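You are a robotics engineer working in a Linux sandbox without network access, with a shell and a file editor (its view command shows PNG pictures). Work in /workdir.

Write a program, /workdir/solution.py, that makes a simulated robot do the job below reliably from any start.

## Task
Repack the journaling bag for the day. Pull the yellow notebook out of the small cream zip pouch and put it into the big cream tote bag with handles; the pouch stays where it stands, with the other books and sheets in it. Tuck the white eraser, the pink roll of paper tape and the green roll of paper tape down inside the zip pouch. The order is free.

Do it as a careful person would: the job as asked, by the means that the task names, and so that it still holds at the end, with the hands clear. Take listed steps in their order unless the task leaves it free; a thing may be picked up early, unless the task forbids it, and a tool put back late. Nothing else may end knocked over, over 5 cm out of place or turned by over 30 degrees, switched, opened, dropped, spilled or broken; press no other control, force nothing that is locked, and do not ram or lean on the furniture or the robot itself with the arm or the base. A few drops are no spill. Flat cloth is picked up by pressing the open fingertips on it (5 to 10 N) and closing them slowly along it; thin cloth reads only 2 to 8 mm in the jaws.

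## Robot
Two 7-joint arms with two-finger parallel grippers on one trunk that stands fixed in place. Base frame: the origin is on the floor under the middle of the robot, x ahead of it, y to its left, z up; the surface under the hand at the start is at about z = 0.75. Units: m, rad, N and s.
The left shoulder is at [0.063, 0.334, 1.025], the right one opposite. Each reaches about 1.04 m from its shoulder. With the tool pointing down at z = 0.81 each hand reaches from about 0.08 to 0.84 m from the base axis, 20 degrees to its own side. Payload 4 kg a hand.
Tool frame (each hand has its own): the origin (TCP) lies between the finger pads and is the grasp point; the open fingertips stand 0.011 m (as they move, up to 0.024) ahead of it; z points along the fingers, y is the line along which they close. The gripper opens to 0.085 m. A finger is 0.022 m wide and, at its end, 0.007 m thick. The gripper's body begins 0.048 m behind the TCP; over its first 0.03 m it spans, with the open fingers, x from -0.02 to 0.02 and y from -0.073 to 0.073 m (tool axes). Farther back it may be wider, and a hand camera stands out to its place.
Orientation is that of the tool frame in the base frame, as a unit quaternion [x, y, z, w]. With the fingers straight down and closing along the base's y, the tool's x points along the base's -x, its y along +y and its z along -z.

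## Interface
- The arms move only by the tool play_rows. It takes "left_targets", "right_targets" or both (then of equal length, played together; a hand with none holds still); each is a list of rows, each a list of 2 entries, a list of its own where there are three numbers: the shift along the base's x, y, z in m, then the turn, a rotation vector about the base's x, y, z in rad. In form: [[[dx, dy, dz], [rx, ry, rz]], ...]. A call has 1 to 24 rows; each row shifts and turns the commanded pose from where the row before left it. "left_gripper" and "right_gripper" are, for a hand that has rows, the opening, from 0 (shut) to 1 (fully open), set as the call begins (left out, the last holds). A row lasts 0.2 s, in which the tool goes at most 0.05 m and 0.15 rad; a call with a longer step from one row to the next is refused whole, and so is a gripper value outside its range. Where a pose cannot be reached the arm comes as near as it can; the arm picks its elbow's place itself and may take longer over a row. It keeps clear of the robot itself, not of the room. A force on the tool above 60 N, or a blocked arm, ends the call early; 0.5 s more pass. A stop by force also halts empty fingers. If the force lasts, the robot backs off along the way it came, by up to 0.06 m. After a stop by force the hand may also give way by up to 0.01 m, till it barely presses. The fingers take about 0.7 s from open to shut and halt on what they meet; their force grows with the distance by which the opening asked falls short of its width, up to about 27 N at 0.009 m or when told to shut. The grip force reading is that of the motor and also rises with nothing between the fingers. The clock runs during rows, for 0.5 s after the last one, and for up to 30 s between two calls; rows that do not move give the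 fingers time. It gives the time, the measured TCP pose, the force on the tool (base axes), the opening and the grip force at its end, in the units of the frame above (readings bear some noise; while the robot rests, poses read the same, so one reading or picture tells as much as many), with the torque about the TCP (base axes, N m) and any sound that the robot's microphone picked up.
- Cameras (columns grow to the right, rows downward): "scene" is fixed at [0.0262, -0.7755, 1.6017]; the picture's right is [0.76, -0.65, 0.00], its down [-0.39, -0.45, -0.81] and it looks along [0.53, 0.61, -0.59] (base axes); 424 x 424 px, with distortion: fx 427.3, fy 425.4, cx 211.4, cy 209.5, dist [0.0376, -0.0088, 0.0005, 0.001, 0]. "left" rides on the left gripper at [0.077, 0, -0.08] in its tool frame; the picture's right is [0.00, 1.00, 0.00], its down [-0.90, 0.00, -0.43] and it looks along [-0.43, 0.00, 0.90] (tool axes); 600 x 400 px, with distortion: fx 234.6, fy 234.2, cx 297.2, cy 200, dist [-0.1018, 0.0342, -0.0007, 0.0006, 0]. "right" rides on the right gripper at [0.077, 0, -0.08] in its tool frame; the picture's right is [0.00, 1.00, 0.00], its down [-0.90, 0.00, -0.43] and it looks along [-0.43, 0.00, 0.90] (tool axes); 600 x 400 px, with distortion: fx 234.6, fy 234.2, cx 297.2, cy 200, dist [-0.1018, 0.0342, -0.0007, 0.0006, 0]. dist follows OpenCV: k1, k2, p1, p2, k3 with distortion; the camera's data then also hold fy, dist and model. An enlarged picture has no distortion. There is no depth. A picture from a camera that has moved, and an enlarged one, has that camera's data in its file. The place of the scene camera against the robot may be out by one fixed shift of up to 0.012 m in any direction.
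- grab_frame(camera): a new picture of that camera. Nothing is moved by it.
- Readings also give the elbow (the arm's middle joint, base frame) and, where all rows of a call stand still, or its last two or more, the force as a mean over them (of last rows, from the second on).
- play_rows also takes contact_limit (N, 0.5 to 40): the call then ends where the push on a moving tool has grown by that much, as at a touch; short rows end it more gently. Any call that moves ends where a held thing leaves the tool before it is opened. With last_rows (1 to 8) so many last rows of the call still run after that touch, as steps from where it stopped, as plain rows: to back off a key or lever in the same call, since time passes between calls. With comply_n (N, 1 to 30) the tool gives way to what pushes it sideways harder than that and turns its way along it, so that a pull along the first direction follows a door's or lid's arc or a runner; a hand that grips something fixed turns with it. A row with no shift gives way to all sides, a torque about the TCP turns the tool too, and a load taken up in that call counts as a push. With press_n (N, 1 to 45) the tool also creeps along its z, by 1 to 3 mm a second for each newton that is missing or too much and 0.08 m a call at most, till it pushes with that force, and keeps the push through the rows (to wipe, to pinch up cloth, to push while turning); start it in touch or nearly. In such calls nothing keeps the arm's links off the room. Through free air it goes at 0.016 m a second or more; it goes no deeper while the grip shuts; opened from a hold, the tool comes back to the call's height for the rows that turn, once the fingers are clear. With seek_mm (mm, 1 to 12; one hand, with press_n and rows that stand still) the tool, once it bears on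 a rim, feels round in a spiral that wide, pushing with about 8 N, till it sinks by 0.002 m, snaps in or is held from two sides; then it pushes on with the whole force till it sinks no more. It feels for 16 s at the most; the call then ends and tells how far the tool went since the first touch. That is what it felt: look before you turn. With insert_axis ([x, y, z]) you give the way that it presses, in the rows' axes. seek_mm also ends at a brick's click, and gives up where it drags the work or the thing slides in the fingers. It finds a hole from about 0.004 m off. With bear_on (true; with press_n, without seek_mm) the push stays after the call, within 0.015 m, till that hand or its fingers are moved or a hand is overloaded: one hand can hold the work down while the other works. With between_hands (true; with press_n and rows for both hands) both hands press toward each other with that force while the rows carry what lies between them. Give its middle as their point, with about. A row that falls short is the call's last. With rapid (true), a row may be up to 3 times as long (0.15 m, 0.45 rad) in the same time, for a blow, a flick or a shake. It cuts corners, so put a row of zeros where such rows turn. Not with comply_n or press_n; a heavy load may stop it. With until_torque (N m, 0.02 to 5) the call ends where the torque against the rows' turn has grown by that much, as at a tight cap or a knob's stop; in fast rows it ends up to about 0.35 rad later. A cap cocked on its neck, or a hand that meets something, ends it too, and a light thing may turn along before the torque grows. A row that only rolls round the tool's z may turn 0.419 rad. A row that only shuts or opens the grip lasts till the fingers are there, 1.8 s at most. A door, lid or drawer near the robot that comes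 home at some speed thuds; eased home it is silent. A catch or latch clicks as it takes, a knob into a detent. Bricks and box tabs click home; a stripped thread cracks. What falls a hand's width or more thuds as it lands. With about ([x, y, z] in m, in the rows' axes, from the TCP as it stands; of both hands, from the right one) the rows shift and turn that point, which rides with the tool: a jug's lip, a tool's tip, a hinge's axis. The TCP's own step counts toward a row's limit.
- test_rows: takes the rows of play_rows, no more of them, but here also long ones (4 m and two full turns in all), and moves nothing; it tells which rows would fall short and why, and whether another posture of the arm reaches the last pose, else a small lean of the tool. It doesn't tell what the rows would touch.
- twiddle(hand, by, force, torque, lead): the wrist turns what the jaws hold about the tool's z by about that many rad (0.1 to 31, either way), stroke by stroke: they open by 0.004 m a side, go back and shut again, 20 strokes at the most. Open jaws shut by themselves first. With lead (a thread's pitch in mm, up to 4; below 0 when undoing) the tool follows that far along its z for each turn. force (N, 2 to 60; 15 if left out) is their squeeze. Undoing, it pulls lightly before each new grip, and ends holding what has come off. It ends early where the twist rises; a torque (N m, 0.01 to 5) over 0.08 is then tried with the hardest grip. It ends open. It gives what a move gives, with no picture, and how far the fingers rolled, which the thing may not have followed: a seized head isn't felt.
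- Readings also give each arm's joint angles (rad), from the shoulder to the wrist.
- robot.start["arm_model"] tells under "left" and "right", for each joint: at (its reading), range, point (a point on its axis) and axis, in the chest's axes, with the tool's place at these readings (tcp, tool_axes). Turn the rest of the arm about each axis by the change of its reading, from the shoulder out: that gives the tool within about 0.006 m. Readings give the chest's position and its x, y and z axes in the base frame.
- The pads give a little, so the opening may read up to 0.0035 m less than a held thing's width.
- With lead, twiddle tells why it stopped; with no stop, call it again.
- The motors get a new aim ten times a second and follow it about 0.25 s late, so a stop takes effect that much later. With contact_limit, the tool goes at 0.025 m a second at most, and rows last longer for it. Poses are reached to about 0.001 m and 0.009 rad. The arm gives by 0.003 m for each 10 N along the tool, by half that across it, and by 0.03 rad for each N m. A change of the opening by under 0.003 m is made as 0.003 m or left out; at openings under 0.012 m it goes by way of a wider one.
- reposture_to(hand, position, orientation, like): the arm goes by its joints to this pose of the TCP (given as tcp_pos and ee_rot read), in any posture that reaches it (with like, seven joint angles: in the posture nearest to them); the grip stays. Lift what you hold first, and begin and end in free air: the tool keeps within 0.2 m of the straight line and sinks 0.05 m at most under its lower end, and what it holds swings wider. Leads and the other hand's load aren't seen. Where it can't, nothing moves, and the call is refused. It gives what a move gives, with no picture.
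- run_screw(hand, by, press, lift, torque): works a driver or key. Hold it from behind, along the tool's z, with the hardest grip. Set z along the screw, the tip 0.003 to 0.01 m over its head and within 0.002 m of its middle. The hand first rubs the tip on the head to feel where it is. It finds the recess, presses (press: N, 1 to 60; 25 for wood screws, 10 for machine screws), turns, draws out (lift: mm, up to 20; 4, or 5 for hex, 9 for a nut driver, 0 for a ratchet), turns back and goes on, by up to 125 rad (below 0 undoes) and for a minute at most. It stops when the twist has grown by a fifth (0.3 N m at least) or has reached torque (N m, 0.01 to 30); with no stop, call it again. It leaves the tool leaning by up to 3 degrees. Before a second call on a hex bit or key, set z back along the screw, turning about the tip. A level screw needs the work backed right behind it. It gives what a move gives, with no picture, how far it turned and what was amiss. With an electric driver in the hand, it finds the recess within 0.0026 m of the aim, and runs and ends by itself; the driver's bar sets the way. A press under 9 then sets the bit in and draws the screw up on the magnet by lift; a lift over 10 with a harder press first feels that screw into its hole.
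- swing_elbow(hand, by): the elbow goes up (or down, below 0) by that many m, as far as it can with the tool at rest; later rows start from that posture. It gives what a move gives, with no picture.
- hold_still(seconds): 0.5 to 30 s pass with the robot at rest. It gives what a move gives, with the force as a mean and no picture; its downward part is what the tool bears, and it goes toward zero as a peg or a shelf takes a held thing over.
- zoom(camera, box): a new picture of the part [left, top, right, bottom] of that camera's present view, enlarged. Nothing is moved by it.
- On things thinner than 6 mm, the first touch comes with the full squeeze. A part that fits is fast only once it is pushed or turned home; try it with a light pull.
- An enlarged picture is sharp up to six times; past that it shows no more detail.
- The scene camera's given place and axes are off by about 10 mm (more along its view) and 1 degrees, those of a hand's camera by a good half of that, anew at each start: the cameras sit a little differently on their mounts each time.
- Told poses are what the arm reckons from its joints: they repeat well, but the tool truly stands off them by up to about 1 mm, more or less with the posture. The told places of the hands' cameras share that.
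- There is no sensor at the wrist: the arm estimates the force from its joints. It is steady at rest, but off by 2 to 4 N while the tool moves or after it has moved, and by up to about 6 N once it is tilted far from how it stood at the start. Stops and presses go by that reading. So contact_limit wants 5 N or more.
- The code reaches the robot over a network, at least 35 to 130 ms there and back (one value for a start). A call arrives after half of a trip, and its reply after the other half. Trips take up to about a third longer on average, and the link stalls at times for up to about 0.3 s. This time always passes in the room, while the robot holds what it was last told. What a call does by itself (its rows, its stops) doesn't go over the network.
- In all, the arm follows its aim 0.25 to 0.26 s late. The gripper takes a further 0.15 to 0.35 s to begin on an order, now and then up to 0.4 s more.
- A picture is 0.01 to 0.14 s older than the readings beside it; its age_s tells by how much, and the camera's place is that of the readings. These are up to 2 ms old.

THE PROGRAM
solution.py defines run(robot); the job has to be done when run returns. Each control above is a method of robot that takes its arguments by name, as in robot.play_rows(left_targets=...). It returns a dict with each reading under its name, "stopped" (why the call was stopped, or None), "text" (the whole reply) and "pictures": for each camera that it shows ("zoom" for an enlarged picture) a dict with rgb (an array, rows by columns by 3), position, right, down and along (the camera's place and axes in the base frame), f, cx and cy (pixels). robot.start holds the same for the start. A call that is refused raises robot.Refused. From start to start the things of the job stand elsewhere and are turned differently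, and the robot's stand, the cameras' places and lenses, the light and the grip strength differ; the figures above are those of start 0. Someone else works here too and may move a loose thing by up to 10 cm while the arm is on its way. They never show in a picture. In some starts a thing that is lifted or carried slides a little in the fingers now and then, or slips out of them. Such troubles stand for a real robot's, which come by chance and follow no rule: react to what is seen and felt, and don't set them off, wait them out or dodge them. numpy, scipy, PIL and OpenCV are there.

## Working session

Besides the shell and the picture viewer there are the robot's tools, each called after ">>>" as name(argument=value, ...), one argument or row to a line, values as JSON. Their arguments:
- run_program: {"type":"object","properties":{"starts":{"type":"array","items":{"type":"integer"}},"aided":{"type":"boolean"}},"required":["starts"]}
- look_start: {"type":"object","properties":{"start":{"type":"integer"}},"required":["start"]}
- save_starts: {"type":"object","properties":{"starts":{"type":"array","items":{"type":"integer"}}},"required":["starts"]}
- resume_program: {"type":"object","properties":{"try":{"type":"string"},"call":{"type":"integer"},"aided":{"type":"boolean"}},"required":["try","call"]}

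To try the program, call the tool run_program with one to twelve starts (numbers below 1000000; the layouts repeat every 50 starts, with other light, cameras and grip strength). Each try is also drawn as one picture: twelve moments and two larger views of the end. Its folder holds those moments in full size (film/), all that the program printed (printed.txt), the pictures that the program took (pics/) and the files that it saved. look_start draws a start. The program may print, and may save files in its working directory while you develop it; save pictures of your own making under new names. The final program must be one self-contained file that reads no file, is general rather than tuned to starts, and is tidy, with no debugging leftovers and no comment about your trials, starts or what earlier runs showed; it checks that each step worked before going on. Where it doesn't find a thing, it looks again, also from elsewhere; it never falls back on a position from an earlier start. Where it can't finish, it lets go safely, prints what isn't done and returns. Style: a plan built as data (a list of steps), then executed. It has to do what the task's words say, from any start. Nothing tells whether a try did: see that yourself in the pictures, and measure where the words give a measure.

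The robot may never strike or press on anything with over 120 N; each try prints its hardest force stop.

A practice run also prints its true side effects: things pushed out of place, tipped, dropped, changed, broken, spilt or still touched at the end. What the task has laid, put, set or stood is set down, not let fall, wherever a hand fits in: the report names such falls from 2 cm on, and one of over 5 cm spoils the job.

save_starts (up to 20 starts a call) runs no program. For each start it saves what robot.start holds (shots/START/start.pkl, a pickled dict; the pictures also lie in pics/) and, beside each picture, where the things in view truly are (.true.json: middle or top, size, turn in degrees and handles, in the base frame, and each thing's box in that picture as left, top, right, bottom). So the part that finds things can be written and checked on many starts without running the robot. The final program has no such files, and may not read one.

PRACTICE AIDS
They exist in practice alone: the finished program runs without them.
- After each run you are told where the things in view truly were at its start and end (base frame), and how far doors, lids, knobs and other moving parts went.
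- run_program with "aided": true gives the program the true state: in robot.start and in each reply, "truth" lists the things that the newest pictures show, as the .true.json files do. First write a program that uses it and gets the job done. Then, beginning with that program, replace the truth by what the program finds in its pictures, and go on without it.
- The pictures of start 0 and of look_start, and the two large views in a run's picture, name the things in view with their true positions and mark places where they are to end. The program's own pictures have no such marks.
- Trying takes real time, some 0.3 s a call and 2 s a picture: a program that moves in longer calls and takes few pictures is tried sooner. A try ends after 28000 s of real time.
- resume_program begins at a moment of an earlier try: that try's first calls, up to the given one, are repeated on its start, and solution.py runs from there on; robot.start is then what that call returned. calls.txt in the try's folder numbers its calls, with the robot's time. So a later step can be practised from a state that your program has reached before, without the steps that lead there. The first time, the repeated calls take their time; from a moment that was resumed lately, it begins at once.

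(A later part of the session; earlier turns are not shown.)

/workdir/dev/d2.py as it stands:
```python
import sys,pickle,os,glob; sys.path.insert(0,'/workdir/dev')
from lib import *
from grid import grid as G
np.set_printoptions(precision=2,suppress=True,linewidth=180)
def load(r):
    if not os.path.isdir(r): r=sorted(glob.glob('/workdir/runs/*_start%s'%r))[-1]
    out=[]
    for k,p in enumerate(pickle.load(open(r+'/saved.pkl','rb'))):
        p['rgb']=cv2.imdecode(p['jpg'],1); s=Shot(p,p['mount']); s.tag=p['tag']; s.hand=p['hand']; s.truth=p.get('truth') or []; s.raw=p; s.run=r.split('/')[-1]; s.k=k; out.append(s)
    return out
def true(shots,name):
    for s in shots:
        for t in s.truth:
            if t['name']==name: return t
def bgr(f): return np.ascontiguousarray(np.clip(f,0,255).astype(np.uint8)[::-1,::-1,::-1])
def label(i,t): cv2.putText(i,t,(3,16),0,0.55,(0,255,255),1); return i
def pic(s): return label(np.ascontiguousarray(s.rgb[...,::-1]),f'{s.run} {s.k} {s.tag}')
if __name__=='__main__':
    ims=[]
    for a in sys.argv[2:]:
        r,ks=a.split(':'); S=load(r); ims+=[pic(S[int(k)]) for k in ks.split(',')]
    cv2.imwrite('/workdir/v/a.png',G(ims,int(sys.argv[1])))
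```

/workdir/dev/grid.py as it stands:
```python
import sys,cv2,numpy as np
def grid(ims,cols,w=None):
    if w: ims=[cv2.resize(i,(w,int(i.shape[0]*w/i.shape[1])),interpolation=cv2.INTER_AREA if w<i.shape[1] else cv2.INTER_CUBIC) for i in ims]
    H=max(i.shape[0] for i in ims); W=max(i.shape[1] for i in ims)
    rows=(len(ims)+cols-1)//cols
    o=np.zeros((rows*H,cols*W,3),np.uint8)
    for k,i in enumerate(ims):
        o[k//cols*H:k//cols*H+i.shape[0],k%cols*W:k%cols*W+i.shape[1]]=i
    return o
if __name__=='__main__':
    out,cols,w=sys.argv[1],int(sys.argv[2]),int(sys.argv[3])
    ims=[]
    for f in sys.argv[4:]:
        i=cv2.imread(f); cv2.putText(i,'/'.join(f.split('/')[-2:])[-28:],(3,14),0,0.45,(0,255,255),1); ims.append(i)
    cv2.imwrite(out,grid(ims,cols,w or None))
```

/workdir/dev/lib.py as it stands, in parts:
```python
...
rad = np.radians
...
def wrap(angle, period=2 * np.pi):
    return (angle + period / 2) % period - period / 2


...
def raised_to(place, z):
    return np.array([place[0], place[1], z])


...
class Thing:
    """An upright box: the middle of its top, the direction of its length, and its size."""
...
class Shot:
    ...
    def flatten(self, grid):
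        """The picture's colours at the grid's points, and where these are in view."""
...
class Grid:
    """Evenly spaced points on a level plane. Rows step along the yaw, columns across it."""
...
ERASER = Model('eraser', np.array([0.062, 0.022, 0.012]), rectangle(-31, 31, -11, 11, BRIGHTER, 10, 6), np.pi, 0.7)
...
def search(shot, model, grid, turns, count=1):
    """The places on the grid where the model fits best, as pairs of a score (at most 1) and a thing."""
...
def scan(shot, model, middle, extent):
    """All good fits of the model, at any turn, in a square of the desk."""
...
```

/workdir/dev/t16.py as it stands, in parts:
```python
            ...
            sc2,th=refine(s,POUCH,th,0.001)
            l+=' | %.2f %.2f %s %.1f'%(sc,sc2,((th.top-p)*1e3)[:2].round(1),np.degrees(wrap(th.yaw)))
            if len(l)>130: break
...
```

```bash
cd /workdir/dev; grep -h "inhand\|thud\|left the tool" ../runs/020_start2{01,13,46}/log.txt | cut -c1-150; grep -n "TROUBLE" ../runs/020_start2{01,13,46}/log.txt | cut -c1-200
```

```text
  95.3   look 9 pull_notebook left w 13.3 inhand [0. 0. 0.] tilt 90 yaw 76.0
 103.3   look 10 stow_notebook left w 13.3 inhand [-1.2  1.2  0.2] tilt 57 yaw -180.0
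 133.5   look 13 take left w 41.6 inhand [0. 0. 0.] tilt 0 yaw -88.0
 139.6   look 14 tuck left w 41.6 inhand [-0.   0.  -0.4] tilt 58 yaw -34.0
 171.7   look 16 take left w 41.6 inhand [0. 0. 0.] tilt 0 yaw -150.0
 177.9   look 17 tuck left w 41.6 inhand [-0.2  0.4 -0.5] tilt 59 yaw -177.0
 180.4   TEXT heard: thud
 275.9   look 32 take right w 62.0 inhand [0. 0. 0.] tilt 0 yaw -146.0
 281.9   look 33 tuck right w 62.0 inhand [-0.1 -0.  -0.8] tilt 66 yaw 178.0
 284.6   TEXT heard: thud
 341.4   look 42 take right w 62.0 inhand [0. 0. 0.] tilt 180 yaw 117.0
 351.1   look 43 tuck right w 62.0 inhand [-0.8  0.3  0.2] tilt 115 yaw -3.0
 353.6   TEXT heard: thud
 374.6   look 46 take right w 62.0 inhand [0. 0. 0.] tilt 0 yaw 74.0
 381.5   look 47 tuck right w 62.0 inhand [0.1 0.4 0.7] tilt 65 yaw -2.0
 383.9   TEXT heard: thud
  94.6   look 9 pull_notebook left w 13.7 inhand [0. 0. 0.] tilt 92 yaw 82.0
 101.2   look 10 stow_notebook left w 13.7 inhand [ 0.8  0.7 -0.1] tilt 64 yaw -178.0
 133.5   look 13 take left w 41.6 inhand [0. 0. 0.] tilt 0 yaw 156.0
 141.2   look 14 tuck left w 41.6 inhand [-0.6 -0.2  1. ] tilt 49 yaw 132.0
 152.7   TEXT heard: thud
 172.4   look 16 take left w 41.6 inhand [0. 0. 0.] tilt 0 yaw 83.0
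 180.2   look 17 tuck left w 41.6 inhand [-0.   0.2 -0.7] tilt 50 yaw 72.0
  92.7   STOPPED stopped in row 4 (left hand): the held thing left the tool; the commanded pose is now the measured one [ 669.   -52.8 1023.2]
  92.7   TEXT heard: thud
  92.7   TROUBLE in pull_notebook Trouble('the left arm was stopped: stopped in row 4 (left hand): the held thing left the tool; the commanded pose is
 121.0   look 12 pull_notebook left w 13.7 inhand [0. 0. 0.] tilt 90 yaw -177.0
 128.6   look 13 stow_notebook left w 13.2 inhand [-1.4  2.2  0.8] tilt 62 yaw 177.0
 158.6   look 16 take left w 41.7 inhand [0. 0. 0.] tilt 0 yaw -37.0
 164.9   look 17 tuck left w 41.7 inhand [-0.3 -0.   0.3] tilt 59 yaw 7.0
 199.6   look 19 take left w 41.2 inhand [0. 0. 0.] tilt 0 yaw 85.0
 208.8   look 20 tuck left w 41.2 inhand [-3.6  0.2  1.5] tilt 61 yaw -163.0
../runs/020_start201/log.txt:46: 177.9   TROUBLE in tuck Trouble('the pouch is not where it was') w 41.6 [728.5 -95.4 983.9] [ 0.7  1.1  0.8  0.4 -0.7  1.4 -1.7]
../runs/020_start201/log.txt:60: 220.7   TROUBLE in search_desk Trouble('the green roll is not in sight') w 85.2 [ 350.6  479.6 1200.1] [ 1.9  0.2  2.6  1.6 -0.2  1.5  0.4]
../runs/020_start201/log.txt:70: 257.1   TROUBLE in search_desk Trouble('the green roll is not in sight') w 85.2 [ 349.7  479.6 1199.4] [ 1.8  0.2  2.6  1.6 -0.2  1.5  0.4]
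../runs/020_start201/log.txt:81: 281.9   TROUBLE in tuck Trouble('the pouch is not where it was') w 62.0 [750.5  85.3 993.9] [ 0.5  1.1 -0.4  0.4  0.4  1.3 -2.2]
../runs/020_start201/log.txt:103: 351.1   TROUBLE in tuck Trouble('the pouch is not where it was') w 62.0 [749.7  83.7 992.8] [ 0.6  1.   0.1  0.4 -0.1  1.2 -2.1]
../runs/020_start201/log.txt:118: 381.5   TROUBLE in tuck Trouble('the pouch is not where it was') w 62.0 [750.7  85.  992.9] [ 0.6  1.   0.5  0.4 -0.5  1.3 -2. ]
../runs/020_start213/log.txt:92: 379.6   TROUBLE in take Trouble('the eraser does not stay in its place') w 85.3 [ 350.6  479.9 1199.9] [-1.5 -0.2 -0.7  1.5 -0.2  1.5  0.4]
../runs/020_start213/log.txt:135: 560.9   TROUBLE in take Trouble('the eraser does not stay in its place') w 85.3 [ 349.6  479.8 1199.3] [-2.1  0.4 -2.1  1.5  0.4  1.6 -0.4]
../runs/020_start213/log.txt:178: 744.4   TROUBLE in take Trouble('the eraser does not stay in its place') w 85.3 [ 349.7  479.6 1199.9] [-1.5 -0.2 -0.7  1.5 -0.2  1.5  0.3]
../runs/020_start246/log.txt:20:  92.7   TROUBLE in pull_notebook Trouble('the left arm was stopped: stopped in row 4 (left hand): the held thing left the tool; the commanded pose is now the measured 
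../runs/020_start246/log.txt:105: 395.7   TROUBLE in take Trouble('the eraser does not stay in its place') w 85.1 [ 349.9  480.6 1200.1] [-1.1 -0.2 -0.4  1.5 -0.1  1.5  0.2]
../runs/020_start246/log.txt:148: 571.2   TROUBLE in take Trouble('the eraser does not stay in its place') w 85.1 [ 350.8  479.7 1200.1] [-2.   0.4 -2.1  1.5  0.5  1.6 -0.4]
../runs/020_start246/log.txt:191: 751.5   TROUBLE in take Trouble('the eraser does not stay in its place') w 85.1 [ 350.8  479.9 1200.9] [-2.   0.4 -2.1  1.5  0.5  1.6 -0.5]
```

```bash
cd /workdir/dev; cat > t20.py <<'E'
from d2 import *
ims=[]
for r in ('201','208','213','246'):
    S=load('/workdir/runs/020_start'+r); n=0
    for s in S:
        t=[t for t in s.truth if t['name']=='eraser']
        if s.tag!='take' or not t or s.raw['held']: continue
        c=np.array(t[0]['centre'])
        if np.linalg.norm(c[:2]-np.array(s.raw['pos'][:2]))>0.06: continue
        n+=1
        if n>2 and r!='201': continue
        near=Thing(raised_to(c,ERASER.level),0,ERASER.size)
        M=replace(ERASER,least=0.3)
        sc,th=scan(s,M,near.top,0.32)[0]
        out=[]
        for cell in (0.0006,0.001,0.0014):
            grid = Grid(th.top, th.yaw, *(M.size[:2] + 0.025), cell)
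            a,b=search(s,M,grid,np.arange(-10,11)*cell/M.size[0])[0]
            out.append('%.2f %s %.1f'%(a,(b.top-c)[:2]*1e3,np.degrees(wrap(b.yaw-rad(t[0]['yaw']),np.pi))))
        print(r,s.k,'scan %.2f'%sc,out,t[0]['tilt'],t[0]['size'])
        f,_=s.flatten(Grid(th.top,th.yaw,0.09,0.05,0.0003)); ims.append(label(bgr(f),f'{r} {s.k}'))
cv2.imwrite('/workdir/v/a.png',G(ims,6))
E
python t20.py
```

```text
201 31 scan 0.96 ['0.91 [-1.49  0.32] -0.5', '0.96 [-1.16  0.54] -1.7', '0.97 [-2.  0.] -0.4'] 0 [0.062, 0.022, 0.012]
201 41 scan 0.98 ['0.93 [-1.18 -0.94] -0.4', '0.98 [-1.1  -1.57] -1.5', '0.99 [-0.74 -1.4 ] -0.2'] 180 [0.062, 0.022, 0.012]
201 44 scan 0.99 ['0.88 [-1.83 -1.42] -0.6', '0.97 [-1.72 -1.04] -0.1', '0.99 [-1.61 -0.65] -0.1'] 0 [0.062, 0.022, 0.012]
201 45 scan 0.99 ['0.93 [-1.59 -0.74] -0.6', '0.97 [-2.28 -0.96] -0.1', '0.99 [-2.  0.] -0.1'] 0 [0.062, 0.022, 0.012]
208 18 scan 0.95 ['0.94 [-0.19  0.67] -0.7', '0.96 [0.26 0.61] -0.5', '0.96 [-0.79  0.85] -0.8'] 0 [0.062, 0.022, 0.012]
213 18 scan 0.59 ['0.35 [-5.73  0.5 ] -15.4', '0.47 [-1.8   0.41] -9.7', '0.54 [-0.92  0.57] -4.1'] 0 [0.062, 0.022, 0.012]
213 53 scan 0.60 ['0.45 [-1.05  0.46] -6.9', '0.57 [-0.27  1.32] -3.2', '0.57 [-0.7   0.19] -6.0'] 0 [0.062, 0.022, 0.012]
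246 21 scan 0.67 ['0.67 [-1.38  0.6 ] 0.2', '0.68 [-2.79  0.74] 2.3', '0.67 [-2.31  1.03] 1.3'] 0 [0.062, 0.022, 0.012]
246 28 scan 0.67 ['0.67 [-1.28  0.44] 0.2', '0.68 [-2.  0.] 2.3', '0.67 [-2.  0.] 1.3'] 0 [0.062, 0.022, 0.012]
```

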